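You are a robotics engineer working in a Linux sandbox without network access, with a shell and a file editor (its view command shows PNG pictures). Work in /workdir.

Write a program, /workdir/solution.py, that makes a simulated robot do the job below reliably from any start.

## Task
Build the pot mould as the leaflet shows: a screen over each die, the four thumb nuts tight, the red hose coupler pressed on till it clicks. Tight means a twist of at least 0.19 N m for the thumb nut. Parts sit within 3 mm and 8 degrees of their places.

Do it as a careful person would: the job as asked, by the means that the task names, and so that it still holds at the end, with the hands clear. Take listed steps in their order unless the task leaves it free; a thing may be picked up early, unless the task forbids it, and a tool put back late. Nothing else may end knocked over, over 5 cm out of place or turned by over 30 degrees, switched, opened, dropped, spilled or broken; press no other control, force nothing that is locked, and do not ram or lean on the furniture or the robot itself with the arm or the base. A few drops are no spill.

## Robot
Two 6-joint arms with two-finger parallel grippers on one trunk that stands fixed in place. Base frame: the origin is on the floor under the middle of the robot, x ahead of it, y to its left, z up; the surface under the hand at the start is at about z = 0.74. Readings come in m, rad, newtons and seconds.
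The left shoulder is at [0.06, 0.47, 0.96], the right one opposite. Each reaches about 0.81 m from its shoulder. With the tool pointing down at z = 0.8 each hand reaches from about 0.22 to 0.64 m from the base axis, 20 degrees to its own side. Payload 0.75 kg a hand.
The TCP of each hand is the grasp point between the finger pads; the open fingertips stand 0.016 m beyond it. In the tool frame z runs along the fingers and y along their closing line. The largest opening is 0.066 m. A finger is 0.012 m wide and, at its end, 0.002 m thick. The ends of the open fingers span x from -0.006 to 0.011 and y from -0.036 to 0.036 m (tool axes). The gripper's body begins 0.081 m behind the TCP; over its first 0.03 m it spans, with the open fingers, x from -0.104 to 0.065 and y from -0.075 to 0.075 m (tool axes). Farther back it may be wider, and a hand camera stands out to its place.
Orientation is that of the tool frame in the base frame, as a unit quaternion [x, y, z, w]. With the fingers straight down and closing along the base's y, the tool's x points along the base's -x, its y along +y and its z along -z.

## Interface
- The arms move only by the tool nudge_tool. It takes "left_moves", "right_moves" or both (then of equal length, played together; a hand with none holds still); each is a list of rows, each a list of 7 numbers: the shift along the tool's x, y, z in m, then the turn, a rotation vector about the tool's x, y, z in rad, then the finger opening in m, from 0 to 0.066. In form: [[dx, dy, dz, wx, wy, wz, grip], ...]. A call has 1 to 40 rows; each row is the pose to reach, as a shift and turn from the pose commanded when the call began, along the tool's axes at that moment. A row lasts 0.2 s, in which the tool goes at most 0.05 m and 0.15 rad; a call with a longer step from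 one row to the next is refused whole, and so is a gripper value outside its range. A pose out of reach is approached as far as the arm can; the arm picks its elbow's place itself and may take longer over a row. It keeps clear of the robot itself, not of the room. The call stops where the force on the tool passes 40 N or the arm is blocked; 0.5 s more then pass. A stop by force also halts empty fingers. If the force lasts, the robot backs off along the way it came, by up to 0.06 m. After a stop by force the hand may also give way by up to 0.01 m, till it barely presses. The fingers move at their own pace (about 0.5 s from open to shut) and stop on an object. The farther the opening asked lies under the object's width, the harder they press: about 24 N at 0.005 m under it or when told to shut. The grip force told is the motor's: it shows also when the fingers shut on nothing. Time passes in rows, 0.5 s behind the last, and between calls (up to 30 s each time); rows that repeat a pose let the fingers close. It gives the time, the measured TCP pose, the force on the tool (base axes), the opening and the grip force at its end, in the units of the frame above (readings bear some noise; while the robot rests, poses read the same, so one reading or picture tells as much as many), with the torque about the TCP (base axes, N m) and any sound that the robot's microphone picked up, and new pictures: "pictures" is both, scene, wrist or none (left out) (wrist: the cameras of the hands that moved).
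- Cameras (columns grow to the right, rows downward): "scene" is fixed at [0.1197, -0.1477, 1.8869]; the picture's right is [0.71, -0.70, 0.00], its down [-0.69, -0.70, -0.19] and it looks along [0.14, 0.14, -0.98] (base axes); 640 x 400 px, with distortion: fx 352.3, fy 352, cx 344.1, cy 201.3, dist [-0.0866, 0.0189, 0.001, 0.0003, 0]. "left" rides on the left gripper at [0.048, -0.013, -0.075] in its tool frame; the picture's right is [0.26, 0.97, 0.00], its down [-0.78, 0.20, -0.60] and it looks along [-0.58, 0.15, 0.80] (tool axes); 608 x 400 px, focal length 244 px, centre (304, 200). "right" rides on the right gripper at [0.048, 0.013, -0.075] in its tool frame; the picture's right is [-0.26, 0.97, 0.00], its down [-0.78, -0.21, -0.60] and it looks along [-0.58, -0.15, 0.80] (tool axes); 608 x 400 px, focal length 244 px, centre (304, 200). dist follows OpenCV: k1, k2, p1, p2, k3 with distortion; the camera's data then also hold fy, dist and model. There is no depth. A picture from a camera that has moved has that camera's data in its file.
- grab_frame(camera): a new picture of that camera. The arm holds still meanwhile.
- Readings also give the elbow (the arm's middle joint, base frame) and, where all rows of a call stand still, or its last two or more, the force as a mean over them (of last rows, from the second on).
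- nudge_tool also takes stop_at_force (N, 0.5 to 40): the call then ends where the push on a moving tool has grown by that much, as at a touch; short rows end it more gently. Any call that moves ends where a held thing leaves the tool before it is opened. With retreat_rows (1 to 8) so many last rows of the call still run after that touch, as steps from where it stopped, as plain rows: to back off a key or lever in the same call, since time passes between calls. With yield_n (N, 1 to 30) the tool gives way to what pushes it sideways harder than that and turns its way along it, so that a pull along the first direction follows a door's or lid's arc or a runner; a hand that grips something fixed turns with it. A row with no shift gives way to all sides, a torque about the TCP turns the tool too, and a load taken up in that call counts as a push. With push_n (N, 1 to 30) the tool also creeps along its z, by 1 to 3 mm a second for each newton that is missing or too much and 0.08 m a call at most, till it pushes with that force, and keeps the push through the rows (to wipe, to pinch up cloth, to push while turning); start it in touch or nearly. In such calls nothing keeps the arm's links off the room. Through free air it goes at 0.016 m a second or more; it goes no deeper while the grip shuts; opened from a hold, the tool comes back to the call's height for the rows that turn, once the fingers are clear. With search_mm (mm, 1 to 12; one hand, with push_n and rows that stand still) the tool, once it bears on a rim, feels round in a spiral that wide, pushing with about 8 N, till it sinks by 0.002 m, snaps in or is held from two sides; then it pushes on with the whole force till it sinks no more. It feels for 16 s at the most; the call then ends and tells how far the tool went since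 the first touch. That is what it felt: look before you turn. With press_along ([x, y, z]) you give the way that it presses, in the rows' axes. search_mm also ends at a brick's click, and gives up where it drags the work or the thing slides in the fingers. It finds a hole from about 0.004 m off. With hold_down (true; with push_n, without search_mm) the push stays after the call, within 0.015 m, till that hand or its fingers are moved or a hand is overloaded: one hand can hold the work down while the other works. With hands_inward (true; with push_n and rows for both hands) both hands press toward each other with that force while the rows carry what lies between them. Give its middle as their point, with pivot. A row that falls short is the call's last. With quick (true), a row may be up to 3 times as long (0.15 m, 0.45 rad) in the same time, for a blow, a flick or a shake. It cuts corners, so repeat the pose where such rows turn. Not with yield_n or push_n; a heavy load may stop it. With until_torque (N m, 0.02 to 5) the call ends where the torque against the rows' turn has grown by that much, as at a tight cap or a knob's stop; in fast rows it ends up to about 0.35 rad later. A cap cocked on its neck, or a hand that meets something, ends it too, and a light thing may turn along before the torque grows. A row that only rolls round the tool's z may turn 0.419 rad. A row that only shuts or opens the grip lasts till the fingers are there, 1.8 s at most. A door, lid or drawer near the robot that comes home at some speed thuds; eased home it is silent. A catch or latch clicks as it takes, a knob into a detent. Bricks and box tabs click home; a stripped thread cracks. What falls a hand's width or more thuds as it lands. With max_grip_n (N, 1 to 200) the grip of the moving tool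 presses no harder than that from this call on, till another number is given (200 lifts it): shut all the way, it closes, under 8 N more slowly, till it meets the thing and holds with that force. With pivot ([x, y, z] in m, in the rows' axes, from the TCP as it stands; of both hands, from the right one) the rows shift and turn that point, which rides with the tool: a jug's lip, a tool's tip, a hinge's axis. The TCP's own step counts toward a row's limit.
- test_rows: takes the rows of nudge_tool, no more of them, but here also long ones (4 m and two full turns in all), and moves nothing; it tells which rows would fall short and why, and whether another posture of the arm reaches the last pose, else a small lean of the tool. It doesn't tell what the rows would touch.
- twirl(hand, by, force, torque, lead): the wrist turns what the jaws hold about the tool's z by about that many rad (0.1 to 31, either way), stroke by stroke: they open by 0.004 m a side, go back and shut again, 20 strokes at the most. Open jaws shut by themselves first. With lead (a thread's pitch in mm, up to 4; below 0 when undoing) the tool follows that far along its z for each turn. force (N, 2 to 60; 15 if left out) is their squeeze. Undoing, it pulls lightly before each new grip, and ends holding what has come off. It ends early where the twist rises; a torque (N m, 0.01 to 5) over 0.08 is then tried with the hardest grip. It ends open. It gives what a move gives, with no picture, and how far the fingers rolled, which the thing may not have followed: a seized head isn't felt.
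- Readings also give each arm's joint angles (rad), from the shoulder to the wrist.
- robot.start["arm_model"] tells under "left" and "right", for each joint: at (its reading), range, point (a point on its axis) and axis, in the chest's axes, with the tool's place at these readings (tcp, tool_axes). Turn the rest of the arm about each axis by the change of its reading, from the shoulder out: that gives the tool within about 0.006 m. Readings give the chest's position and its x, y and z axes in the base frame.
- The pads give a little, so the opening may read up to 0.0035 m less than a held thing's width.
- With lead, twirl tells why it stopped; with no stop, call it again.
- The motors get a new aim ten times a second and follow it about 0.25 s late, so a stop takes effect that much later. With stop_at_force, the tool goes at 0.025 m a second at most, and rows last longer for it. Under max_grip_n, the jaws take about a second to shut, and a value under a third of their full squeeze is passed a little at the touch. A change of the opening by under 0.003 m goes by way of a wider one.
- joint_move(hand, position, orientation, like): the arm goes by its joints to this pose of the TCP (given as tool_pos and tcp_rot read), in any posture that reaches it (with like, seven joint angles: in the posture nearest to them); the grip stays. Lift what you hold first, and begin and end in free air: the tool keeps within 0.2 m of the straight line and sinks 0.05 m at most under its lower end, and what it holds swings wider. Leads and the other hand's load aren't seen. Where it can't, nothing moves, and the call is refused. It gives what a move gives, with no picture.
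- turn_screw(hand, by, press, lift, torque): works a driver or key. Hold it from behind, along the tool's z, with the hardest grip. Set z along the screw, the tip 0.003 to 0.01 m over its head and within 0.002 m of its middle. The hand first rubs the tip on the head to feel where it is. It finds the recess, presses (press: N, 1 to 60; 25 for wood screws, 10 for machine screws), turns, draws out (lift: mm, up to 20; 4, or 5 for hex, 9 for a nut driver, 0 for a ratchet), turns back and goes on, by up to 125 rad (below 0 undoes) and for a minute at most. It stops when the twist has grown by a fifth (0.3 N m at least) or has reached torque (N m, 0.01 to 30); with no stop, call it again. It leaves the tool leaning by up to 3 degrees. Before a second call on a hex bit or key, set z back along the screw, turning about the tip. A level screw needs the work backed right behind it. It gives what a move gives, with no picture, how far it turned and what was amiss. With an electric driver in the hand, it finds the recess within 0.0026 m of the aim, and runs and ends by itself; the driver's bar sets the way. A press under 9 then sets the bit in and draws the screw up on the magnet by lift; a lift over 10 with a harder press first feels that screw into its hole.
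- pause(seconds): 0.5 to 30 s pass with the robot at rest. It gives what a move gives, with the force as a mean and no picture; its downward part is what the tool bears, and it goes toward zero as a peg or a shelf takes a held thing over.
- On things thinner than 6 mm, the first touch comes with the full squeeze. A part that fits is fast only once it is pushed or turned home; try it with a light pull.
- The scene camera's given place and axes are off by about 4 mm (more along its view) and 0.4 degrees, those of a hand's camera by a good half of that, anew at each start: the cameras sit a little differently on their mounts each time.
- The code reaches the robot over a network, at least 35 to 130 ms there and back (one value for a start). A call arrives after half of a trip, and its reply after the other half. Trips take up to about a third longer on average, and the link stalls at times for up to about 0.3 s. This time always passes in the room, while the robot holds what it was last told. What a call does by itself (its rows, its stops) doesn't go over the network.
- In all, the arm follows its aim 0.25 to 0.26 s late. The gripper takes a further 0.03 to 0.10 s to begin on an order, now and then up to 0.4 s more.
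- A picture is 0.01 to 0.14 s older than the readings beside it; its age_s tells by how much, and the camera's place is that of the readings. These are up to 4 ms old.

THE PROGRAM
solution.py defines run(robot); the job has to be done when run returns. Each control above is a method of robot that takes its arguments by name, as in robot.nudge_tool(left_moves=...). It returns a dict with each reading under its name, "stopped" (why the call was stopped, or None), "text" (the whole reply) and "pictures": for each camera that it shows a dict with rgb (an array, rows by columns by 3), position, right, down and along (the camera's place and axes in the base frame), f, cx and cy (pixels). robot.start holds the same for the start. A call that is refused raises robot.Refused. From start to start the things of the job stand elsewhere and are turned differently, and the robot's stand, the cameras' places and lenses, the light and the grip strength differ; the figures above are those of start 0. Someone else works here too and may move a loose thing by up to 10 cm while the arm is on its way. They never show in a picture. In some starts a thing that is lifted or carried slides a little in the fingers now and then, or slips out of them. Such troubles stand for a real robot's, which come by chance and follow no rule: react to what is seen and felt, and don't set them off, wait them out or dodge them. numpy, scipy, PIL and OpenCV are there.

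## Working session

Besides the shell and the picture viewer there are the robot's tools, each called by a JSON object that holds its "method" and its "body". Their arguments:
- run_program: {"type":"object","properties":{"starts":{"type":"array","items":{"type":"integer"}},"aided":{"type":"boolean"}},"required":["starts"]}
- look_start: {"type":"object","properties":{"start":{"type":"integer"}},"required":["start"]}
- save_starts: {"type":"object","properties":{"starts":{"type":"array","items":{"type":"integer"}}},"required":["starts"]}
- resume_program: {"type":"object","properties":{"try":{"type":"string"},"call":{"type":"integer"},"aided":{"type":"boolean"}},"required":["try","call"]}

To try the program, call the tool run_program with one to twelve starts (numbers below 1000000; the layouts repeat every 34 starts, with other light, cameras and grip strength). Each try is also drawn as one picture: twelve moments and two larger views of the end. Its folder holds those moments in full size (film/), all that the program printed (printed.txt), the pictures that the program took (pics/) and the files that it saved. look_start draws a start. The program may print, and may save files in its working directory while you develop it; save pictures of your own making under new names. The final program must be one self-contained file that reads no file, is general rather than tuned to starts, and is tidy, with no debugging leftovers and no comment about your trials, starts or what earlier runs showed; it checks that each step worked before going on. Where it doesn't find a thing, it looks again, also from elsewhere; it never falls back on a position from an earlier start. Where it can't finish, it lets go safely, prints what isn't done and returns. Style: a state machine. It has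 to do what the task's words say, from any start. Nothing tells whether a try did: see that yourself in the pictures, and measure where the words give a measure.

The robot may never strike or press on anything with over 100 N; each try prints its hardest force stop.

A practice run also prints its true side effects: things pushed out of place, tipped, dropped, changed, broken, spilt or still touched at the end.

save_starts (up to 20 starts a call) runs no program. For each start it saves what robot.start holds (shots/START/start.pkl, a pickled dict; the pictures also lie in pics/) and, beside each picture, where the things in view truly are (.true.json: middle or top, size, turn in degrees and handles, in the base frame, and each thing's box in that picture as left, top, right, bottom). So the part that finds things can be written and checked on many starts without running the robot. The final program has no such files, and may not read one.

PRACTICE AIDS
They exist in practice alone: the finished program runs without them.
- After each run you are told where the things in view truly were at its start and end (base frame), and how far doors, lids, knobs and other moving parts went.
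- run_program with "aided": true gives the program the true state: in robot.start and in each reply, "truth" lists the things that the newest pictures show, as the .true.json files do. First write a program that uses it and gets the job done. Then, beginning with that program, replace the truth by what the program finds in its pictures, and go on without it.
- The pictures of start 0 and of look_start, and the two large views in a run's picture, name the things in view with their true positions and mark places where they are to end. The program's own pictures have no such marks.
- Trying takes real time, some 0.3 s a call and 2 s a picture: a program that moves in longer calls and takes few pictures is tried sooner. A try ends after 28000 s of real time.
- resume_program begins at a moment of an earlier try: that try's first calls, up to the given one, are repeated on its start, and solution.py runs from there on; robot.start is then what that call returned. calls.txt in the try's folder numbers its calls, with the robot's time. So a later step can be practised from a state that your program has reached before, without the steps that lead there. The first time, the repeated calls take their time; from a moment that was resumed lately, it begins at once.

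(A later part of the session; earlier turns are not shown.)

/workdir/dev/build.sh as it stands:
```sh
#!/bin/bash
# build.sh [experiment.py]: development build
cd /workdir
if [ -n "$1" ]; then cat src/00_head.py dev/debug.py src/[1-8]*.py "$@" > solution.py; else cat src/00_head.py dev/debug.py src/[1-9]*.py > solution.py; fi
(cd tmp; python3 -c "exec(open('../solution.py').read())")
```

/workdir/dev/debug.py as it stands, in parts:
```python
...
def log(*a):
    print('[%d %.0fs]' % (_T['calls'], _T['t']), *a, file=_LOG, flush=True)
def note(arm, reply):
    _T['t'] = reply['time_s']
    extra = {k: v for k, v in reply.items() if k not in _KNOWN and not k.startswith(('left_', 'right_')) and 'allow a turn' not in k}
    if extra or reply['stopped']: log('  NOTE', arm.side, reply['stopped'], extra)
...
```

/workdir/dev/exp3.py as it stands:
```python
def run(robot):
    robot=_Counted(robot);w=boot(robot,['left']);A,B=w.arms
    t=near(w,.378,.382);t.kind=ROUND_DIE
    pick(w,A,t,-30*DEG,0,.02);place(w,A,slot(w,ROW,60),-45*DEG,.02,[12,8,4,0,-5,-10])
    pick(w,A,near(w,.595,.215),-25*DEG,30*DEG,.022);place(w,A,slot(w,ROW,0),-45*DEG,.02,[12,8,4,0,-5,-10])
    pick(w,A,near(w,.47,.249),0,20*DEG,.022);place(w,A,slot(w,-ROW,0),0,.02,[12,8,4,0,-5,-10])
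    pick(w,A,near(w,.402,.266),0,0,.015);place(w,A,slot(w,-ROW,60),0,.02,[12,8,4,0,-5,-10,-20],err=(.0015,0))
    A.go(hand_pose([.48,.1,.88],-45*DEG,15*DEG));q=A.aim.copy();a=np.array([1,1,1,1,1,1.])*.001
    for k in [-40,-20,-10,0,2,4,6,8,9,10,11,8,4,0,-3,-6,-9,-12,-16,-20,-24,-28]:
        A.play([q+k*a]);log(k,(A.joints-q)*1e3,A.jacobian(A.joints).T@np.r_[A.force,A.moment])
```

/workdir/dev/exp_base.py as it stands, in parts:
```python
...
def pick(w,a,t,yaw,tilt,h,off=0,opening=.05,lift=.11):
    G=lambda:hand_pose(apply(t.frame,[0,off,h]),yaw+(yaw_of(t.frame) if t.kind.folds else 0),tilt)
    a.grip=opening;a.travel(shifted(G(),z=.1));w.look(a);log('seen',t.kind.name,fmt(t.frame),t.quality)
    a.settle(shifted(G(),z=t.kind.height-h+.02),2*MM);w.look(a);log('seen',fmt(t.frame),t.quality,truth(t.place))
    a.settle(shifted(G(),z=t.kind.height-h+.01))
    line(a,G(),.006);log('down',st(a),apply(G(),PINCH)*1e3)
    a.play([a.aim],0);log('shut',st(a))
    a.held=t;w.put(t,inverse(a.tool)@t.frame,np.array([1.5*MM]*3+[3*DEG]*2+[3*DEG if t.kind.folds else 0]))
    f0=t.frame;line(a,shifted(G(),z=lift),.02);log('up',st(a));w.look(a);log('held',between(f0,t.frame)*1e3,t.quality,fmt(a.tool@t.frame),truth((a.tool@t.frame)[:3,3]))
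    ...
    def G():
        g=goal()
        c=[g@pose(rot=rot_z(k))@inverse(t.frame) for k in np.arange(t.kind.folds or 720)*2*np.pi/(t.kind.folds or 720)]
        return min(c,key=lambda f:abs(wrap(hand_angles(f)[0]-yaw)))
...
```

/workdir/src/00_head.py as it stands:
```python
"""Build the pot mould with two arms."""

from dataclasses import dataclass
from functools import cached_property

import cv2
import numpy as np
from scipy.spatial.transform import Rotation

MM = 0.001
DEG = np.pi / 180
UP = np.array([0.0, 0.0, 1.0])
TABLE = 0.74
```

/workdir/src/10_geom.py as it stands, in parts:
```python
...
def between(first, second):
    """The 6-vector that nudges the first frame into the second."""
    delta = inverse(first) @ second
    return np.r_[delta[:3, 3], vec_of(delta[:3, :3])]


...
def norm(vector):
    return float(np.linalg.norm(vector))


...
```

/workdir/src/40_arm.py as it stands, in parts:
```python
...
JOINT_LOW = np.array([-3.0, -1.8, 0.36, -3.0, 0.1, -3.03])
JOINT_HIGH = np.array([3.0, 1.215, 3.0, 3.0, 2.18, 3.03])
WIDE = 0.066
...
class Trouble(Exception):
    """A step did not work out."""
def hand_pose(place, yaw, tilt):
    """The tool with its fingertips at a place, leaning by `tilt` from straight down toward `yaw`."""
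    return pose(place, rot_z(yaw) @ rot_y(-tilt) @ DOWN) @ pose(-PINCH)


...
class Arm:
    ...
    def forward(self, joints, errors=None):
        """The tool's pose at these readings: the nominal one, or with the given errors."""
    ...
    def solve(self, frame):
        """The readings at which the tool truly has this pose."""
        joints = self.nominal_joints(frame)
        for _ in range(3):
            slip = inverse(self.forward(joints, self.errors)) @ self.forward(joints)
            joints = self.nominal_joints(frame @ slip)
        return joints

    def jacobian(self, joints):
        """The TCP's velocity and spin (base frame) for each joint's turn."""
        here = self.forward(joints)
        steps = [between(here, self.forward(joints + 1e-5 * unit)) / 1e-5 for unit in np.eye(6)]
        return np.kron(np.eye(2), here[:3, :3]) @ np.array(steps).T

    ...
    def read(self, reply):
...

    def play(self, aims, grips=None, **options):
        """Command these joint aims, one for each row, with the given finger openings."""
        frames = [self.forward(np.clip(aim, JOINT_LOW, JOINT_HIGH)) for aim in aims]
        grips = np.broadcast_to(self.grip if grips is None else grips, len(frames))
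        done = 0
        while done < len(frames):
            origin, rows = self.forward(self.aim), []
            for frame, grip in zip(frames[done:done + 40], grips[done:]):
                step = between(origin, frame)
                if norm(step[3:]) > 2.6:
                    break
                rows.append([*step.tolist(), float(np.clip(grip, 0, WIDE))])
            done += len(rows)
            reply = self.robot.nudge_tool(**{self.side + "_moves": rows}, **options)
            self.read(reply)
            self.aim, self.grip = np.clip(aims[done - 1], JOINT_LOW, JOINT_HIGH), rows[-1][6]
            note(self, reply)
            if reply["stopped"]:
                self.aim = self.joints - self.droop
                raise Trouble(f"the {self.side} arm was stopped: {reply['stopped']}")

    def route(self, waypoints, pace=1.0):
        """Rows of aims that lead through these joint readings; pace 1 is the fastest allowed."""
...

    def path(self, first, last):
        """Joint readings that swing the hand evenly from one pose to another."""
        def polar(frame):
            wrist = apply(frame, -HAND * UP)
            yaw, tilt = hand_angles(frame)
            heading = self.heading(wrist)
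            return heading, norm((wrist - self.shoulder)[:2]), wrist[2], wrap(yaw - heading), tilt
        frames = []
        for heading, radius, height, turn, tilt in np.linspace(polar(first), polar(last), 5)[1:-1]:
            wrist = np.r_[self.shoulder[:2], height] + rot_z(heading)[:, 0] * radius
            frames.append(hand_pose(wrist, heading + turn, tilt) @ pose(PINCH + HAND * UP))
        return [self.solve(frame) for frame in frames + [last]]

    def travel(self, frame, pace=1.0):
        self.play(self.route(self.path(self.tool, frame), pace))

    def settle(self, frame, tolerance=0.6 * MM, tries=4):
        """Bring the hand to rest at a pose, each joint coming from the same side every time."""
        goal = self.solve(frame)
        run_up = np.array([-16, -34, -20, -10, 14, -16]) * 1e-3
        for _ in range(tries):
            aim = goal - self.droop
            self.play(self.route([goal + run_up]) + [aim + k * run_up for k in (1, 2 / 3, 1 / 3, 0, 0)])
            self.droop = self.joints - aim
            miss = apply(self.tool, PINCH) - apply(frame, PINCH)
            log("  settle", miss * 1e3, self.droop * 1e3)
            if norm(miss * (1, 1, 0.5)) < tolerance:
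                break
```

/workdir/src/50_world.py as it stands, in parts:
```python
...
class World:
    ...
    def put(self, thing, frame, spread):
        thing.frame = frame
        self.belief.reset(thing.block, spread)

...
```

{"method": "run_program", "body": {"starts": [0], "aided": true}}

```text
start 0: the program crashed; ended at 65 s after 33 calls; force stops 0; side effects: pm round die1 is still touched; picture: runs/008_start0/film.png
truly, at the start (base frame, m): round die middle [0.597, 0.214, 0.757], turned -51.0 degrees; round screen middle [0.287, -0.46, 0.758], turned -173.0 degrees; round die middle [0.383, 0.383, 0.757], turned 14.0 degrees; round screen middle [0.456, -0.393, 0.758], turned -97.0 degrees; round die middle [0.273, 0.328, 0.757], turned -56.0 degrees; round screen middle [0.369, -0.38, 0.758], turned 140.0 degrees; round-hole clamp bar middle [0.595, 0.442, 0.745], turned -138.0 degrees; square die middle [0.473, 0.249, 0.757], turned -3.0 degrees; square screen middle [0.356, -0.195, 0.758], turned 74.0 degrees; square die middle [0.348, 0.555, 0.757], turned -160.0 degrees; square screen middle [0.276, -0.222, 0.758], turned -72.0 degrees; square die middle [0.405, 0.266, 0.757], turned 105.0 degrees; square screen middle [0.276, -0.365, 0.758], turned -99.0 degrees; square-hole clamp bar middle [0.575, -0.225, 0.745], turned -69.0 degrees; thumb nut middle [0.33, 0.239, 0.754], turned -40.0 degrees; thumb nut middle [0.335, 0.06, 0.754], turned 40.0 degrees
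truly, at the end (base frame, m): round die middle [0.597, 0.214, 0.757], turned -51.0 degrees; round screen middle [0.287, -0.46, 0.758], turned -173.0 degrees; round die middle [0.382, 0.383, 0.757], turned 14.0 degrees; round screen middle [0.456, -0.393, 0.758], turned -97.0 degrees; round die middle [0.273, 0.328, 0.757], turned -56.0 degrees; round screen middle [0.369, -0.38, 0.758], turned 140.0 degrees; round-hole clamp bar middle [0.595, 0.442, 0.745], turned -138.0 degrees; square die middle [0.473, 0.249, 0.757], turned -3.0 degrees; square screen middle [0.356, -0.195, 0.758], turned 74.0 degrees; square die middle [0.348, 0.555, 0.757], turned -160.0 degrees; square screen middle [0.276, -0.222, 0.758], turned -72.0 degrees; square die middle [0.405, 0.266, 0.757], turned 105.0 degrees; square screen middle [0.276, -0.365, 0.758], turned -99.0 degrees; square-hole clamp bar middle [0.575, -0.225, 0.745], turned -69.0 degrees; thumb nut middle [0.33, 0.239, 0.754], turned -40.0 degrees; thumb nut middle [0.335, 0.06, 0.754], turned 40.0 degrees
Traceback (most recent call last):
  File "solution.py", line 1115, in run
    pick(w,A,t,-30*DEG,0,.02);place(w,A,slot(w,ROW,60),-45*DEG,.02,[12,8,4,0,-5,-10])
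    ~~~~^^^^^^^^^^^^^^^^^^^^^
  File "solution.py", line 1090, in pick
    f0=t.frame;line(a,shifted(G(),z=lift),.02);log('up',st(a));w.look(a);log('held',between(f0,t.frame)*1e3,t.quality,fmt(a.tool@t.frame),truth((a.tool@t.frame)[:3,3]))
               ~~~~^^^^^^^^^^^^^^^^^^^^^^^^^^^
  File "solution.py", line 1081, in line
    a.play([a.solve(nudged(f0,d*k/n))-a.droop for k in range(1,n+1)],grip,**o)
    ~~~~~~^^^^^^^^^^^^^^^^^^^^^^^^^^^^^^^^^^^^^^^^^^^^^^^^^^^^^^^^^^^^^^^^^^^^
  File "solution.py", line 727, in play
    reply = self.robot.nudge_tool(**{self.side + "_moves": rows}, **options)
  File "solution.py", line 52, in f
    o = v(**kw)
Refused: row 29 steps farther than a row can; nothing moved
```

```bash
cd /workdir && tail -22 runs/008_start0/log.txt; wc -l solution.py
```

```text
[21 46s] 10 thumb nut (567.5 85.7 740.0 y-0.0 l0.0)
[21 46s] 11 thumb nut (329.6 59.4 740.0 y0.0 l0.0)
[21 46s] 12 thumb nut (324.3 237.8 740.0 y0.0 l0.0)
[21 46s] 13 hose coupler (260.3 5.7 740.0 y-0.0 l0.0)
[21 46s] 14 square screen (272.7 -364.8 740.0 y80.3 l0.0)
[21 46s] 15 square screen (271.8 -220.7 740.0 y17.9 l0.0)
[21 46s] 16 round screen (282.8 -459.9 740.0 y0.0 l0.0)
[21 46s] 17 square screen (351.8 -195.2 740.0 y74.4 l0.0)
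[21 46s] 18 round screen (363.1 -379.5 740.0 y0.0 l0.0)
[21 46s] 19 round screen (450.7 -389.1 740.0 y0.0 l0.0)
[23 50s]   look v0023_l merit 0.85 shake 0.2mm 0.05deg
[23 50s] seen round die (378.0 383.0 740.0 y30.5 l0.0) 0.9029471808798699
[24 53s]   settle [-0.69 -6.96  2.18] [-11.25  -4.45  -3.2  -21.18   4.23   5.94]
[25 54s]   settle [ 1.72 -0.84  1.1 ] [-12.24  -5.59  -6.74 -21.24   3.51   6.88]
[26 54s]   look v0026_l merit 0.87 shake 0.2mm 0.09deg
[26 54s] seen (378.1 383.1 740.0 y30.3 l0.0) 0.9138145281684483 ('round die', [0.383, 0.383, 0.757], 14.0, 0, [0.74, 0.774])
[27 56s]   settle [-1.76  1.37 -1.22] [ -9.84  -6.8    1.69 -20.95  -3.4    8.97]
[28 58s]   settle [ 2.92 -0.88  0.66] [ -6.69  -4.06  -6.55 -29.38  -2.84  18.07]
[29 60s]   settle [-0.78  0.64 -0.07] [ -7.72  -5.09  -4.31 -23.88  -2.33  13.17]
[30 62s]   settle [-0.5  -0.7   0.99] [-11.56  -9.22  -2.09 -20.3   -2.13  10.26]
[31 63s] down tip [376.91 383.12 760.05] F [-0.4  0.8  0.7] M [ 0.02  0.04 -0.03] open 49.8 sq 0.0 [378.09 383.15 760.  ]
[32 65s] shut tip [376.7  383.   759.84] F [-0.8 -0.8  5.3] M [-0.13 -0.06  0.03] open 31.6 sq 23.7
1121 solution.py
```

```bash
cd /workdir && python3 - <<'E'
s=open('dev/exp_base.py').read()
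s=s.replace("""    a.held=t;w.put(t,inverse""","""    G1=G();G=lambda:G1
    a.held=t;w.put(t,inverse""")
open('dev/exp_base.py','w').write(s)
s=open('dev/exp3.py').read()
L=s.split('\n')
s='\n'.join(L[:2])+'''
    for p in ([.48,.1,.86],[.378,.383,.82]):
      A.travel(hand_pose(p,-45*DEG,15*DEG));q=A.aim.copy();a=np.array([1,1,1,1,1,1.])*.001
      for k in [-60,-30,-20,-10,-5,0,2,4,6,8,9,10,11,12,12,8,4,0,-4,-8,-12,-16,-20,-24,-28,-32,-36,-40,0,40,0]:
        A.play([q+k*a]);log(k,(A.joints-q)*1e3,A.jacobian(A.joints).T@np.r_[A.force,A.moment])
'''+'\n'.join(L[2:7])+'\n'
open('dev/exp3.py','w').write(s)
E
sed -i 's/run_up = np.array(\[-16, -34, -20, -10, 14, -16\])/run_up = np.array([-28, -34, -30, -30, 30, -30])/' src/40_arm.py
dev/build.sh dev/exp_base.py dev/exp3.py
```

```text
(no output)
```

{"method": "run_program", "body": {"starts": [0], "aided": true}}

```text
start 0: the program crashed; ended at 51 s after 24 calls; force stops 0; side effects: none; picture: runs/009_start0/film.png
truly, at the start (base frame, m): round die middle [0.597, 0.214, 0.757], turned -51.0 degrees; round screen middle [0.287, -0.46, 0.758], turned -173.0 degrees; round die middle [0.383, 0.383, 0.757], turned 14.0 degrees; round screen middle [0.456, -0.393, 0.758], turned -97.0 degrees; round die middle [0.273, 0.328, 0.757], turned -56.0 degrees; round screen middle [0.369, -0.38, 0.758], turned 140.0 degrees; round-hole clamp bar middle [0.595, 0.442, 0.745], turned -138.0 degrees; square die middle [0.473, 0.249, 0.757], turned -3.0 degrees; square screen middle [0.356, -0.195, 0.758], turned 74.0 degrees; square die middle [0.348, 0.555, 0.757], turned -160.0 degrees; square screen middle [0.276, -0.222, 0.758], turned -72.0 degrees; square die middle [0.405, 0.266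, 0.757], turned 105.0 degrees; square screen middle [0.276, -0.365, 0.758], turned -99.0 degrees; square-hole clamp bar middle [0.575, -0.225, 0.745], turned -69.0 degrees; thumb nut middle [0.33, 0.239, 0.754], turned -40.0 degrees; thumb nut middle [0.335, 0.06, 0.754], turned 40.0 degrees
truly, at the end (base frame, m): round screen middle [0.287, -0.46, 0.758], turned -173.0 degrees; round die middle [0.383, 0.383, 0.757], turned 14.0 degrees; round screen middle [0.456, -0.393, 0.758], turned -97.0 degrees; round die middle [0.273, 0.328, 0.757], turned -56.0 degrees; round screen middle [0.369, -0.38, 0.758], turned 140.0 degrees; round-hole clamp bar middle [0.595, 0.442, 0.745], turned -138.0 degrees; square die middle [0.473, 0.249, 0.757], turned -3.0 degrees; square screen middle [0.356, -0.195, 0.758], turned 74.0 degrees; square screen middle [0.276, -0.222, 0.758], turned -72.0 degrees; square die middle [0.405, 0.266, 0.757], turned 105.0 degrees; square screen middle [0.276, -0.365, 0.758], turned -99.0 degrees; square-hole clamp bar middle [0.575, -0.225, 0.745], turned -69.0 degrees; thumb nut middle [0.33, 0.239, 0.754], turned -40.0 degrees; thumb nut middle [0.335, 0.06, 0.754], turned 40.0 degrees; thumb nut middle [0.328, -0.069, 0.754], turned 63.0 degrees; thumb nut middle [0.572, 0.086, 0.754], turned 32.0 degrees
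Traceback (most recent call last):
  File "solution.py", line 1118, in run
    A.play([q+k*a]);log(k,(A.joints-q)*1e3,A.jacobian(A.joints).T@np.r_[A.force,A.moment])
    ~~~~~~^^^^^^^^^
  File "solution.py", line 727, in play
    reply = self.robot.nudge_tool(**{self.side + "_moves": rows}, **options)
  File "solution.py", line 52, in f
    o = v(**kw)
Refused: row 1 steps farther than a row can; nothing moved
```

```bash
cd /workdir; sed -n '/^\[23 /,$p' runs/009_start0/log.txt | head -62
```

```text
(no output)
```

```bash
cd /workdir && python3 - <<'E'
s=open('src/40_arm.py').read()
a=s.index("    def play(self");b=s.index("    def path(self")
s=s[:a]+'''    def rows_through(self, aims, pace):
        """The aims with as many put between them as the pace asks for; 1 is the fastest allowed."""
        rows = [self.aim]
        for aim in aims:
            first, last = rows[-1], np.clip(aim, JOINT_LOW, JOINT_HIGH)
            frames = [self.forward(joints) for joints in np.linspace(first, last, 5)]
            steps = [between(a, b) for a, b in zip(frames, frames[1:])]
            need = max(max(norm(s[:3]) / 0.046, norm(s[3:]) / 0.138) for s in steps) * 4 / pace
            rows += list(np.linspace(first, last, int(need) + 2)[1:])
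        return rows[1:]

    def play(self, aims, grip=None, pace=1.0, **options):
        """Command these joint aims one after the other."""
        self.grip = self.grip if grip is None else float(np.clip(grip, 0, WIDE))
        aims = self.rows_through(aims, pace)
        while aims:
            origin, rows = self.forward(self.aim), []
            while aims and len(rows) < 40 and (not rows or norm(rows[-1][3:6]) < 2.6):
                self.aim = aims.pop(0)
                rows.append([*between(origin, self.forward(self.aim)).tolist(), self.grip])
            reply = self.robot.nudge_tool(**{self.side + "_moves": rows}, **options)
            self.read(reply)
            note(self, reply)
            if reply["stopped"]:
                self.aim = self.joints - self.droop
                raise Trouble(f"the {self.side} arm was stopped: {reply['stopped']}")

    def go(self, *frames, **options):
        self.play([self.solve(frame) - self.droop for frame in frames], **options)

'''+s[b:]
s=s.replace("self.play(self.route(self.path(self.tool, frame), pace))","self.play([joints - self.droop for joints in self.path(self.tool, frame)], pace=pace)")
s=s.replace("self.play(self.route([goal + run_up]) + [aim + k * run_up for k in (1, 2 / 3, 1 / 3, 0, 0)])","self.play([aim + k * run_up for k in (1, 1, 2 / 3, 1 / 3, 0, 0)])")
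open('src/40_arm.py','w').write(s)
E
dev/build.sh dev/exp_base.py dev/exp3.py
```

```text
(no output)
```

{"method": "run_program", "body": {"starts": [0], "aided": true}}

```text
start 0: the program crashed; ended at 0 s after 0 calls; force stops 0; side effects: none; picture: runs/010_start0/film.png
truly, at the start (base frame, m): round die middle [0.597, 0.214, 0.757], turned -51.0 degrees; round screen middle [0.287, -0.46, 0.758], turned -173.0 degrees; round die middle [0.383, 0.383, 0.757], turned 14.0 degrees; round screen middle [0.456, -0.393, 0.758], turned -97.0 degrees; round die middle [0.273, 0.328, 0.757], turned -56.0 degrees; round screen middle [0.369, -0.38, 0.758], turned 140.0 degrees; round-hole clamp bar middle [0.595, 0.442, 0.745], turned -138.0 degrees; square die middle [0.473, 0.249, 0.757], turned -3.0 degrees; square screen middle [0.356, -0.195, 0.758], turned 74.0 degrees; square die middle [0.348, 0.555, 0.757], turned -160.0 degrees; square screen middle [0.276, -0.222, 0.758], turned -72.0 degrees; square die middle [0.405, 0.266, 0.757], turned 105.0 degrees; square screen middle [0.276, -0.365, 0.758], turned -99.0 degrees; square-hole clamp bar middle [0.575, -0.225, 0.745], turned -69.0 degrees; thumb nut middle [0.33, 0.239, 0.754], turned -40.0 degrees; thumb nut middle [0.335, 0.06, 0.754], turned 40.0 degrees
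truly, at the end (base frame, m): round die middle [0.597, 0.214, 0.757], turned -51.0 degrees; round screen middle [0.287, -0.46, 0.758], turned -173.0 degrees; round die middle [0.383, 0.383, 0.757], turned 14.0 degrees; round screen middle [0.456, -0.393, 0.758], turned -97.0 degrees; round die middle [0.273, 0.328, 0.757], turned -56.0 degrees; round screen middle [0.369, -0.38, 0.758], turned 140.0 degrees; round-hole clamp bar middle [0.595, 0.442, 0.745], turned -138.0 degrees; square die middle [0.473, 0.249, 0.757], turned -3.0 degrees; square screen middle [0.356, -0.195, 0.758], turned 74.0 degrees; square die middle [0.348, 0.555, 0.757], turned -160.0 degrees; square screen middle [0.276, -0.222, 0.758], turned -72.0 degrees; square die middle [0.405, 0.266, 0.757], turned 105.0 degrees; square screen middle [0.276, -0.365, 0.758], turned -99.0 degrees; square-hole clamp bar middle [0.575, -0.225, 0.745], turned -69.0 degrees; thumb nut middle [0.33, 0.239, 0.754], turned -40.0 degrees; thumb nut middle [0.335, 0.06, 0.754], turned 40.0 degrees
Traceback (most recent call last):
  File "solution.py", line 1109, in run
    robot=_Counted(robot);w=boot(robot,['left']);A,B=w.arms
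                            ~~~~^^^^^^^^^^^^^^^^
  File "solution.py", line 1053, in boot
    park(a)
    ~~~~^^^
  File "solution.py", line 1049, in park
    arm.play(arm.route([np.array([arm.sign*1.0,-0.45,1.9,0,1.6,0])]))
             ^^^^^^^^^
AttributeError: 'Arm' object has no attribute 'route'
```

```bash
cd /workdir; sed -n '/^\[23 /,$p' runs/010_start0/log.txt | head -63 | tr -s ' ' | sed 's/^\[[^]]*\] //'
```

```text
(no output)
```

```bash
cd /workdir && sed -i 's/arm.play(arm.route(\[np.array(\[arm.sign\*1.0,-0.45,1.9,0,1.6,0\])\]))/arm.play([np.array([arm.sign*1.0,-0.45,1.9,0,1.6,0])])/' dev/exp_base.py; dev/build.sh dev/exp_base.py dev/exp3.py; grep -n "route" solution.py
```

```text
(no output)
```

{"method": "run_program", "body": {"starts": [0], "aided": true}}

```text
start 0: the program ran to its end; ended at 265 s after 219 calls; force stops 0; side effects: none; picture: runs/011_start0/film.png
truly, at the start (base frame, m): round die middle [0.597, 0.214, 0.757], turned -51.0 degrees; round screen middle [0.287, -0.46, 0.758], turned -173.0 degrees; round die middle [0.383, 0.383, 0.757], turned 14.0 degrees; round screen middle [0.456, -0.393, 0.758], turned -97.0 degrees; round die middle [0.273, 0.328, 0.757], turned -56.0 degrees; round screen middle [0.369, -0.38, 0.758], turned 140.0 degrees; round-hole clamp bar middle [0.595, 0.442, 0.745], turned -138.0 degrees; square die middle [0.473, 0.249, 0.757], turned -3.0 degrees; square screen middle [0.356, -0.195, 0.758], turned 74.0 degrees; square die middle [0.348, 0.555, 0.757], turned -160.0 degrees; square screen middle [0.276, -0.222, 0.758], turned -72.0 degrees; square die middle [0.405, 0.266, 0.757], turned 105.0 degrees; square screen middle [0.276, -0.365, 0.758],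 turned -99.0 degrees; square-hole clamp bar middle [0.575, -0.225, 0.745], turned -69.0 degrees; thumb nut middle [0.33, 0.239, 0.754], turned -40.0 degrees; thumb nut middle [0.335, 0.06, 0.754], turned 40.0 degrees
truly, at the end (base frame, m): round die middle [0.477, 0.03, 0.789], turned -72.0 degrees; round screen middle [0.287, -0.46, 0.758], turned -173.0 degrees; round die middle [0.477, 0.09, 0.789], turned -1.0 degrees; round screen middle [0.456, -0.393, 0.758], turned -97.0 degrees; round die middle [0.273, 0.328, 0.757], turned -56.0 degrees; round screen middle [0.369, -0.38, 0.758], turned 140.0 degrees; round-hole clamp bar middle [0.595, 0.442, 0.745], turned -138.0 degrees; square die middle [0.413, 0.03, 0.789], turned -1.0 degrees; square screen middle [0.356, -0.195, 0.758], turned 74.0 degrees; square screen middle [0.276, -0.222, 0.758], turned -72.0 degrees; square die middle [0.413, 0.09, 0.789], turned 90.0 degrees; square screen middle [0.276, -0.365, 0.758], turned -99.0 degrees; square-hole clamp bar middle [0.575, -0.225, 0.745], turned -69.0 degrees; thumb nut middle [0.33, 0.239, 0.754], turned -40.0 degrees; thumb nut middle [0.335, 0.06, 0.754], turned 40.0 degrees; thumb nut middle [0.328, -0.069, 0.754], turned 63.0 degrees
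```

```bash
cd /workdir; sed -n '/^\[23 /,$p' runs/011_start0/log.txt | head -63 | tr -s ' ' | sed 's/^\[[^]]*\] //'
```

```text
(no output)
```

```bash
cd /workdir && sed -n '/^\[24 /,$p' runs/011_start0/log.txt | head -62 | tr -s ' ' | sed 's/^\[[^]]*\] //' | python3 -c "
import sys,re
for l in sys.stdin:
    v=[float(x) for x in re.findall(r'-?\d+\.?\d*',l)]
    if len(v)==13:print(int(v[0]),'|',*['%.1f'%x for x in v[1:7]],'|',*['%.2f'%x for x in v[7:]])
"
```

```text
-60 | -61.2 -31.6 -63.7 -62.4 -45.1 -53.1 | 0.24 0.33 0.29 0.13 0.12 0.06
-30 | -34.1 -33.3 -32.6 -36.1 -31.2 -39.1 | 0.05 -0.66 -0.73 -0.04 -0.29 -0.02
-20 | -22.9 -28.9 -24.0 -30.3 -18.6 -16.1 | 0.24 -0.85 -0.77 0.03 -0.31 -0.03
-10 | -8.7 -17.0 -14.2 -25.2 -10.0 -6.1 | 0.22 -0.41 -0.32 0.05 -0.13 -0.03
-5 | -9.1 -12.8 -8.3 -11.4 -4.5 -6.1 | 0.15 -0.41 -0.34 0.05 -0.10 -0.01
0 | -6.3 -6.6 -2.8 -6.2 0.4 -1.1 | 0.36 -0.23 -0.12 0.07 -0.01 -0.04
2 | -3.4 -0.4 -2.8 -8.2 5.7 5.9 | -0.17 -0.00 0.12 -0.08 0.06 -0.04
4 | -1.2 3.2 -3.0 -8.1 12.7 5.9 | -0.08 -0.07 0.34 -0.03 0.26 -0.00
6 | -1.2 3.5 -3.2 -1.1 14.4 5.9 | 0.08 -0.07 -0.08 -0.03 -0.04 -0.02
8 | 3.2 8.9 -2.8 -1.3 17.5 5.9 | 0.28 0.37 0.75 0.05 0.44 -0.05
9 | 3.2 8.5 -1.4 -1.3 15.2 5.9 | -0.09 -0.35 -0.18 -0.00 0.02 0.01
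10 | 3.3 10.0 1.7 3.7 15.5 7.9 | -0.31 -0.03 0.33 -0.07 0.27 -0.00
11 | 4.2 10.8 2.1 3.0 21.6 9.9 | -0.62 -0.23 0.11 -0.19 0.18 0.00
12 | 7.1 11.1 2.4 2.7 15.7 12.9 | -0.01 -0.65 -0.53 0.01 -0.15 -0.01
12 | 7.2 11.7 2.3 2.7 15.7 12.9 | 0.15 -1.02 -0.80 0.10 -0.22 0.01
8 | 7.1 12.1 2.2 2.7 15.5 12.9 | 0.29 0.03 0.46 0.11 0.36 0.00
4 | 7.1 12.1 2.2 2.7 15.5 12.9 | -0.01 0.27 0.89 0.06 0.62 0.05
0 | 7.2 12.0 -0.0 -6.3 5.4 5.9 | 0.18 0.18 0.19 0.10 0.11 0.03
-4 | 0.4 12.1 -5.0 -6.2 0.4 0.9 | -0.18 0.17 0.16 0.01 0.09 0.04
-8 | -1.3 11.9 -4.8 -15.1 -3.5 -1.1 | -0.29 0.37 0.18 -0.06 -0.01 0.01
-12 | -6.0 12.0 -7.0 -17.0 -6.6 -6.1 | -0.26 0.68 0.43 -0.04 0.12 0.03
-16 | -11.5 11.3 -19.1 -16.9 -6.5 -13.1 | 0.10 0.29 -0.33 0.05 -0.35 0.02
-20 | -12.5 8.7 -23.8 -25.2 -6.3 -13.1 | 0.37 0.40 0.18 0.15 -0.03 0.03
-24 | -17.5 3.5 -24.1 -25.2 -15.5 -18.1 | 0.68 0.77 0.32 0.22 -0.02 0.03
-28 | -20.5 -0.5 -25.6 -34.2 -24.1 -20.1 | -0.20 0.23 0.13 -0.04 0.02 0.01
-32 | -27.1 -3.8 -33.5 -34.1 -18.7 -27.1 | 0.00 0.93 0.64 -0.01 0.15 0.00
-36 | -29.3 -10.4 -33.7 -41.1 -29.2 -29.1 | 0.06 0.34 0.14 0.07 -0.01 0.03
-40 | -33.1 -16.7 -36.4 -46.1 -36.7 -30.1 | 0.13 -0.53 -0.60 0.11 -0.27 0.03
0 | -3.4 0.1 -11.8 -13.2 0.5 -1.1 | 0.06 -0.75 -0.52 0.00 -0.11 -0.03
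40 | 32.2 31.9 34.3 32.0 38.7 32.9 | 0.27 -0.22 -0.39 0.06 -0.24 -0.03
0 | -0.7 31.1 -15.2 -3.0 26.6 7.9 | -0.45 0.89 0.49 -0.09 0.04 0.05
-60 | -59.7 -38.7 -59.5 -81.7 -51.9 -46.2 | -0.01 0.42 0.66 0.05 0.25 -0.00
-30 | -36.5 -29.1 -36.5 -60.6 -30.6 -10.2 | -0.37 -0.11 0.30 -0.09 0.22 -0.01
-20 | -30.2 -19.6 -27.9 -42.9 -23.5 -10.2 | -0.15 -0.28 -0.26 -0.15 -0.06 -0.07
-10 | -15.4 -10.2 -17.5 -42.6 -12.1 10.8 | -0.18 -0.37 -0.28 -0.10 -0.03 0.00
-5 | -13.9 -3.4 -12.3 -33.8 -4.8 10.8 | 0.17 -0.01 0.15 0.03 0.04 -0.01
0 | -10.4 0.4 -9.1 -27.6 0.2 16.8 | -0.11 -0.27 -0.13 -0.06 -0.02 -0.00
2 | -8.4 0.6 -2.2 -25.6 0.1 16.8 | -0.20 -0.31 -0.35 -0.08 -0.04 -0.00
4 | -3.4 1.8 -2.1 -25.6 6.1 21.8 | -0.06 -0.30 -0.40 -0.07 -0.12 -0.02
6 | -0.2 1.5 -0.4 -25.9 9.2 24.8 | -0.11 -0.33 -0.37 -0.12 -0.09 -0.05
8 | 2.2 5.5 1.8 -27.4 9.1 31.8 | -0.05 -0.02 0.01 -0.05 0.03 -0.02
9 | 2.0 7.6 3.7 -27.5 9.0 31.8 | 0.21 -0.34 -0.32 -0.02 -0.11 -0.06
10 | 3.1 7.5 4.5 -16.8 11.1 31.8 | -0.08 -0.48 -0.67 -0.05 -0.17 0.03
11 | 3.2 7.7 7.9 -14.8 10.7 30.8 | -0.13 -0.13 -0.20 -0.01 -0.03 0.05
12 | 3.4 8.2 8.4 -11.7 16.1 26.8 | 0.13 -0.12 0.21 0.10 0.10 0.05
12 | 3.5 8.2 8.4 -11.7 16.1 26.8 | -0.15 -0.50 -0.52 -0.07 -0.12 0.01
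8 | 3.4 8.3 8.3 -13.7 13.0 26.8 | -0.14 -0.22 -0.20 -0.02 -0.01 0.02
4 | 3.2 8.6 8.2 -21.8 10.9 24.8 | -0.15 0.30 0.61 0.01 0.30 0.01
0 | 3.2 8.3 6.4 -28.8 6.1 17.8 | -0.36 0.38 0.55 -0.06 0.27 0.01
-4 | 0.4 7.7 5.1 -30.7 -2.6 16.8 | 0.24 0.21 0.01 0.12 -0.07 0.03
-8 | -4.0 7.1 -1.1 -30.9 -1.1 10.8 | 0.01 0.41 0.28 0.03 0.01 -0.00
-12 | -10.5 -0.1 -4.4 -33.7 -6.3 9.8 | 0.03 0.38 0.12 0.08 -0.04 0.05
-16 | -10.6 -1.8 -7.8 -44.7 -8.0 5.8 | -0.05 0.67 0.66 0.06 0.19 0.02
-20 | -15.7 -3.6 -12.1 -46.7 -16.7 -1.2 | 0.10 0.60 0.60 0.12 0.16 0.05
-24 | -20.4 -10.2 -17.4 -46.6 -20.0 -6.2 | 0.09 0.05 -0.21 0.06 -0.14 0.05
-28 | -20.8 -13.9 -22.9 -58.7 -18.5 -8.2 | 0.08 0.65 0.76 0.07 0.21 -0.00
-32 | -26.1 -20.3 -23.1 -58.8 -25.7 -10.2 | -0.15 0.29 0.06 -0.01 -0.00 0.02
-36 | -33.6 -25.8 -27.9 -57.0 -30.7 -17.2 | 0.04 0.74 0.72 0.10 0.22 0.03
-40 | -34.6 -28.4 -31.9 -68.8 -30.9 -17.2 | -0.01 0.46 0.31 0.02 0.04 -0.01
0 | -9.1 -10.4 -7.2 -23.8 7.2 5.8 | -0.27 0.10 -0.00 -0.13 -0.02 -0.02
40 | 33.5 33.4 31.2 2.3 43.9 61.8 | -0.00 0.00 0.06 -0.06 0.02 -0.04
0 | 3.2 12.1 4.3 -18.8 11.1 17.8 | -0.10 0.52 0.49 0.08 0.13 0.07
```

```bash
cd /workdir && sed -n '/seen round/,$p' runs/011_start0/log.txt | grep -v look | tr -s ' ' | sed 's/^\[\([0-9]*\)[^]]*\] /\1 /' | cut -c1-170 | head -150
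```

```text
88 seen round die (377.8 382.4 740.0 y30.0 l0.0) 0.9072591368583955
89 settle [ 2.09 -7.66 3.23] [-12.07 -3.29 -10.4 -18.58 4.58 5.26]
90 settle [-0.41 0.01 -0.47] [-11.75 -3.09 -8.42 -20.01 2.21 5.52]
91 seen (378.0 382.4 740.0 y29.8 l0.0) 0.9221390046600687 ('round die', [0.383, 0.383, 0.757], 14.0, 0, [0.74, 0.774])
92 settle [-0.25 -0.13 0.21] [-11.13 -3.67 -8.48 -22.9 3.73 5.65]
93 down tip [378.58 382.53 761.06] F [ 0.3 -2. 0.2] M [0.02 0.01 0.02] open 50.0 sq 0.0 [378.01 382.4 760. ]
94 shut tip [378.54 382.42 760.49] F [-0.3 -1.2 8.3] M [-0.16 0.18 0.02] open 31.5 sq 24.4
95 up tip [370.74 386.19 858.54] F [-1.2 0.6 -3.1] M [-0.03 0.02 0.02] open 31.5 sq 24.1
96 held [ 0.36 -0.04 0.29 0.7 -6.93 0. ] 0.965307676992055 (370.1 386.6 838.5 y29.8 l1.9) ('round die', [0.375, 0.388, 0.856], 14.0, 2, [0.838, 0.873])
98 settle [ 5.27 4.65 -0.76] [ -3.41 7.69 -27.95 -10.55 16.44 -4.46]
99 settle [-0.84 0.91 -3.59] [ -4.46 9.11 -18.49 -7.09 9.53 -7.57]
100 settle [ 1.32 -0.41 3.83] [ -2.96 10.53 -34.18 -8.47 21.98 -3.68]
101 settle [-0.71 -0.27 -1.1 ] [ -3.94 7.32 -24.24 -9. 13.37 -6.79]
102 held [-0.01 0.02 0.01 -0.29 -0.53 0. ] 0.9578628066487026
103 settle [-0.86 0.38 -0.46] [ -5.63 1.74 -11.82 -5.83 5.66 -6.03]
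104 settle [-0.23 0.37 -2.52] [ -5.78 14.25 -27.56 -4.82 18.73 -7.27]
105 settle [ 0.99 -0.21 3.74] [ -4.15 4.05 -20.41 -6.91 12.58 -6.51]
106 settle [-1.42 -0.81 -0.09] [ -6.15 7.16 -26.08 -8.85 19.95 -7.75]
107 over (-1.6 -0.7 19.8 y15.0 l0.3) ('round die', [0.476, 0.089, 0.807], -1.0, 1, [0.79, 0.825])
108 lower 12 (-1.4 0.4 9.9 y14.8 l0.6) tip [471.49 89.24 801.54] F [-1.4 1.1 -0.6] M [0. 0.04 0.04] open 31.5 sq 24.0
109 lower 8 (-0.2 -0.3 7.2 y14.8 l0.2) tip [472.53 88.64 798.83] F [-1.1 -0.4 -0.7] M [ 0. 0.06 -0.01] open 31.5 sq 23.5
110 lower 4 (-0.8 0.3 3.1 y14.8 l0.4) tip [471.98 89.18 794.75] F [-0.7 1.3 -0.5] M [0. 0.05 0.02] open 31.5 sq 23.9
111 lower 0 (0.2 -0.4 1.7 y14.9 l0.2) tip [472.92 88.6 793.4 ] F [-1.3 0.9 4.3] M [0.08 0. 0.07] open 31.4 sq 24.0
112 lower -5 (0.3 -0.3 1.7 y14.9 l0.2) tip [473. 88.68 793.4 ] F [-3.6 3.6 8.5] M [0.17 0. 0.1 ] open 31.4 sq 24.4
113 lower -10 (0.5 -0.5 1.4 y14.9 l0.0) tip [473.15 88.54 793.1 ] F [-5.5 2.3 15.4] M [ 0.22 0.08 -0.01] open 31.5 sq 24.0
114 held [ 0.04 0.13 0.08 2.93 -5.67 -0. ] 0.9210234716463718 (0.4 -0.2 1.4 y14.9 l0.3)
118 placed (0.1 -0.1 1.0 y0.0 l0.3) 0.937559285894853 ('round die', [0.477, 0.09, 0.789], -1.0, 0, [0.772, 0.806])
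121 seen round die (593.0 213.0 740.0 y0.0 l0.0) 0.7721767472403602
122 settle [-1.77 0.21 0.23] [ -6.31 0.51 -12.44 -13.73 9.38 5.67]
123 seen (593.0 213.0 740.0 y0.0 l0.0) 0.8228044740729522 ('round die', [0.597, 0.214, 0.757], -51.0, 0, [0.74, 0.774])
124 settle [ 0.52 -0.76 1.38] [ -5.09 0.81 -19.25 -26.46 17.6 13.3 ]
125 settle [-2.2 -0.13 -0.05] [ -6.95 -6.1 -3.5 -25.2 4.61 5.93]
126 settle [ 1.39 -0.32 0.45] [ -6.38 -2.5 -12.97 -25.86 11.58 8.57]
127 settle [-0.28 -0.66 -1.05] [ -7.93 0.11 -14.54 -23.56 11.89 7.2 ]
128 down tip [592.56 213.52 762.39] F [-0.1 -0.7 2. ] M [ 0.02 0.04 -0.01] open 50.4 sq 0.2 [593.03 212.96 762. ]
129 shut tip [592.47 213.13 761.75] F [-1.4 -0.1 1.9] M [0.09 0.07 0.03] open 31.4 sq 24.1
130 up tip [587.04 217.41 846.58] F [-0.4 -0.8 -2. ] M [-0.03 -0.02 0.05] open 31.4 sq 24.2
131 held [ 0.01 -0.17 0.88 -11.23 -23.53 -0. ] 0.9308724411900429 (586.9 217.5 825.7 y0.0 l0.9) ('round die', [0.592, 0.219, 0.841], -50.0, 2, [0.824, 0.859])
133 settle [ 2.69 3.42 -0.06] [ -4.69 0.71 -17.15 -5.65 19.34 6.71]
134 settle [ 0.65 0.83 -0.01] [ -1.88 -1.68 -11.13 -10.83 11.53 10.23]
135 held [0. 0. 0. 0. 0. 0.] 0.18212123833809019
136 settle [-0.53 0.01 -0.99] [ -2.65 0.26 -12.39 -10.16 14.19 9.12]
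137 settle [-1.33 -0.69 -1.59] [-6.4 1.61 -9.04 -2.48 9.73 -5.99]
138 settle [1.08 0.59 1.24] [-3.62 -0.1 -9.83 -6.91 10.61 1.9 ]
139 settle [-0.56 -1.23 1.27] [ -5.67 -0.7 -13.25 -7.1 14.31 4.79]
140 over (-0.6 -1.2 21.2 y-19.8 l0.1) ('round die', [0.478, 0.027, 0.804], -73.0, 3, [0.786, 0.823])
141 lower 12 (-0.0 -0.4 12.6 y-19.7 l0.0) tip [472.18 29.17 805. ] F [-0.3 0.1 1.1] M [ 0.03 0.04 -0.04] open 29.7 sq 24.0
142 lower 8 (-0.4 -0.1 8.9 y-19.7 l0.1) tip [471.82 29.41 801.3 ] F [-0.2 -0.9 -0.6] M [0.05 0.03 0. ] open 29.4 sq 23.8
143 lower 4 (-0.3 -0.0 8.1 y-19.7 l0.1) tip [471.94 29.47 800.44] F [-4.8 5.1 5.7] M [ 0.07 0.13 -0.03] open 29.4 sq 23.7
144 lower 0 (-0.0 -0.2 8.0 y-19.7 l0.1) tip [472.16 29.34 800.39] F [-6.9 8.2 12.9] M [ 0.08 0.19 -0.01] open 29.4 sq 23.4
145 lower -5 (1.3 -0.8 7.3 y-19.8 l0.5) tip [473.34 28.79 799.68] F [-9.5 10.5 14.8] M [0.14 0.15 0.03] open 30.1 sq 24.0
146 lower -10 (2.8 -2.4 5.6 y-19.9 l1.0) tip [474.72 27.34 797.96] F [-10.1 9.9 17.1] M [ 0.19 0.17 -0.03] open 31.0 sq 24.2
147 held [0. 0. 0. 0. 0. 0.] 0.2382495269772024 (2.8 -2.4 5.6 y-19.9 l1.0)
151 placed (0.1 -0.2 0.6 y0.0 l0.3) 0.9455701640203684 ('round die', [0.477, 0.03, 0.789], -72.0, 0, [0.772, 0.806])
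154 seen square die (468.5 248.1 740.0 y-3.0 l0.0) 0.8764829398131931
155 settle [ 0.39 -2.65 0.6 ] [ -4.83 -1.29 -14.54 -25.78 6.26 14.94]
156 settle [-0.09 -1.42 1.96] [ -7.83 -5.77 -13.53 -23.45 5.37 6.08]
157 seen (468.4 248.0 740.0 y-3.1 l0.0) 0.9064387391135698 ('square die', [0.473, 0.249, 0.757], -3.0, 0, [0.74, 0.774])
158 settle [-0.59 1.24 -0.65] [ -4.8 -6.71 -9.58 -29.03 2.57 19.49]
159 settle [-1.48 0.87 -1.92] [ -5.74 -4.95 -4.92 -23.88 0.86 11.9 ]
160 settle [ 2.73 -0.96 1.61] [ -5.83 -3.44 -13.11 -18.47 2.86 11.3 ]
161 settle [-0.9 0.13 0.39] [ -6.47 -5.04 -13.02 -22.2 7.97 10.71]
162 down tip [467.85 248.22 762.08] F [ 0.6 -0.3 0.6] M [ 0.05 0.07 -0.02] open 49.9 sq 0.0 [468.37 248.01 762. ]
163 shut tip [468.61 249. 761.73] F [-0.6 0.8 5.5] M [ 0.09 -0.06 0.06] open 28.1 sq 24.0
164 up tip [461.45 255.08 853.44] F [ 0.2 -1.1 -2.1] M [ 0.03 -0.03 0.02] open 28.1 sq 24.3
165 held [ 0.22 0.87 0.25 5.18 -14.62 -0.68] 0.9427347942008152 (460.7 255.4 831.9 y-2.6 l1.8) ('square die', [0.466, 0.256, 0.848], -3.0, 2, [0.831, 0.866])
167 settle [ 4.17 3.18 -2.12] [ -1.29 -0.43 -12.05 -8.24 5.07 3.23]
168 settle [-0.53 -1.01 0.65] [ -3.2 0.41 -15.91 -8.34 8.21 -1.24]
169 held [ 0.08 0. -0.06 -1.69 -0.41 -0.35] 0.7974764131367669
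170 settle [-0.18 0.88 -0.52] [ -2.22 2.12 -18.28 -10.85 14.07 1.67]
171 settle [-0.77 -0.72 0.83] [-4.97 -3.68 -8.67 -5.55 4.07 -9.42]
172 settle [0.18 0.66 0.24] [-3.69 -4.78 -7.76 -7.02 5.1 -6.51]
173 settle [ 0.02 -1.22 -0.57] [ -5.52 2.13 -19.04 -6.49 12.97 -4.6 ]
174 over (-0.0 -1.2 19.4 y-0.1 l0.2) ('square die', [0.414, 0.029, 0.808], 0.0, 1, [0.79, 0.825])
175 lower 12 (-0.2 -0.3 11.8 y-0.5 l0.3) tip [408.12 29.32 804.87] F [ 0.5 -0.7 -0.7] M [0.05 0.04 0.02] open 28.1 sq 24.1
176 lower 8 (0.2 -0.1 8.1 y-0.7 l0.5) tip [408.53 29.5 801.18] F [-0.7 -0.8 2. ] M [ 0.06 0.09 -0.01] open 28.1 sq 24.2
177 lower 4 (0.0 -0.3 4.5 y-0.7 l0.5) tip [408.38 29.33 797.56] F [-0.8 -0.8 -0.1] M [-0.01 0.02 0.02] open 28.1 sq 24.5
178 lower 0 (0.0 0.3 1.1 y-0.6 l0.4) tip [408.37 29.92 794.11] F [-0.9 0.1 1.9] M [ 0.02 -0.03 -0.02] open 28.1 sq 24.1
179 lower -5 (0.0 0.1 0.6 y-0.5 l0.3) tip [408.32 29.74 793.66] F [-4.1 3. 7.8] M [ 0.02 0.1 -0.03] open 28.1 sq 23.8
180 lower -10 (0.3 0.1 0.7 y-0.4 l0.3) tip [408.52 29.74 793.7 ] F [-6.9 5.4 13.2] M [0.04 0.25 0.03] open 28.1 sq 23.8
181 held [ 0.02 -0.01 0.02 -1.42 -4.63 -0.08] 0.870577986171703 (0.2 -0.0 0.7 y-0.4 l0.5)
185 placed (0.4 0.5 -0.3 y0.8 l0.8) 0.6454198648650954 ('square die', [0.413, 0.03, 0.789], -1.0, 0, [0.772, 0.806])
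188 seen square die (400.8 265.6 740.0 y14.9 l0.0) 0.9351467781408314
189 settle [-0.13 -1.56 1.85] [ -5.81 -3.76 -16.44 -14.61 9.42 1.41]
190 seen (400.6 265.5 740.0 y14.9 l0.0) 0.8828158492997308 ('square die', [0.405, 0.266, 0.757], 105.0, 0, [0.74, 0.774])
191 settle [ 0.02 -0.6 -0.77] [ -5.36 -1.75 -16.67 -19.08 6.65 8.36]
192 settle [-1.18 0.31 -0.05] [ -6.29 -4.01 -12.24 -18.69 5.4 5.32]
193 settle [-0.4 -0.21 0.46] [ -6.57 -5.09 -12.24 -20.44 7.45 4.27]
194 down tip [401.02 266.51 754.55] F [ 0.4 -0.6 -0.1] M [ 0.04 -0.03 0. ] open 50.4 sq 0.0 [400.62 265.54 755. ]
195 shut tip [400.86 266.69 753.99] F [0.2 0.7 4. ] M [-0.01 -0.06 0.04] open 30.4 sq 23.8
196 up tip [394.5 270.75 849.54] F [ 0. 0.3 -2.5] M [ 0.03 0. -0.05] open 30.4 sq 24.3
197 held [-0.16 0.96 -0.17 -4.01 -1.67 2.25] 0.9069337994966323 (393.4 270.8 835.4 y14.8 l2.0) ('square die', [0.399, 0.271, 0.852], 105.0, 2, [0.835, 0.87])
199 settle [ 1.42 2.98 -4.02] [-6.49 0.77 -8.9 -5.03 3.96 -0.81]
200 settle [ 1.24 -2.07 3.74] [ -6.51 2.19 -24.88 -7.65 15.95 -5.88]
201 settle [ 0.38 1.89 -0.71] [ -4.1 -1.91 -14.62 -6.12 8.38 -0.96]
202 held [ 0.02 0.06 -0.06 1.61 -0.18 2.58] 0.9015918983199182
203 settle [-0.1 0.58 0.71] [ -4.38 -4.53 -12.14 -3.71 8.78 -2.12]
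204 settle [-1.25 -1.01 -1.54] [ -6.15 -0.9 -13.5 -7.08 8.83 -3.29]
205 settle [-0.18 -0.46 -0.34] [ -8.29 -0.4 -13.2 -3.62 7.03 -3.45]
206 over (-0.1 -0.4 19.6 y-0.1 l0.2) ('square die', [0.415, 0.089, 0.808], 90.0, 0, [0.791, 0.825])
207 lower 12 (2.4 0.8 12.3 y0.3 l0.2) tip [411.18 90.35 798. ] F [ 1.8 -0.8 -0.4] M [ 0.07 0.01 -0.03] open 30.4 sq 24.8
208 lower 8 (2.2 0.6 9.9 y0.3 l0.3) tip [411.02 90.16 795.63] F [-1.1 0. 1.1] M [0.07 0.07 0.04] open 30.4 sq 24.6
209 lower 4 (1.3 0.2 7.9 y0.3 l0.4) tip [410.2 89.75 793.6 ] F [-3.1 1.8 5.8] M [ 0.07 0.15 -0.01] open 30.5 sq 23.8
210 lower 0 (1.1 0.0 2.1 y0.3 l0.4) tip [409.94 89.56 787.88] F [-2.3 1.4 5.7] M [-0.02 0.03 0.01] open 30.4 sq 24.2
211 lower -5 (0.9 -0.3 1.7 y0.3 l0.4) tip [409.75 89.27 787.41] F [-3.1 1.6 6.7] M [0.12 0.07 0.02] open 30.5 sq 23.7
212 lower -10 (0.9 -0.4 0.1 y0.3 l0.4) tip [409.8 89.14 785.87] F [-5. 5.1 14.7] M [0.16 0.21 0.03] open 30.5 sq 23.8
213 lower -20 (3.4 -0.4 -4.1 y0.3 l0.5) tip [412.14 89.23 781.68] F [-6.2 6.4 20. ] M [0.15 0.23 0.07] open 31.4 sq 24.5
214 held [ 0.31 0.53 1.51 20.01 -40.11 1.35] 0.580910541920217 (3.7 0.2 -2.6 y0.3 l2.5)
218 placed (-0.7 0.2 0.2 y0.0 l0.1) 0.9444091638541813 ('square die', [0.413, 0.09, 0.789], 90.0, 0, [0.772, 0.806])
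```

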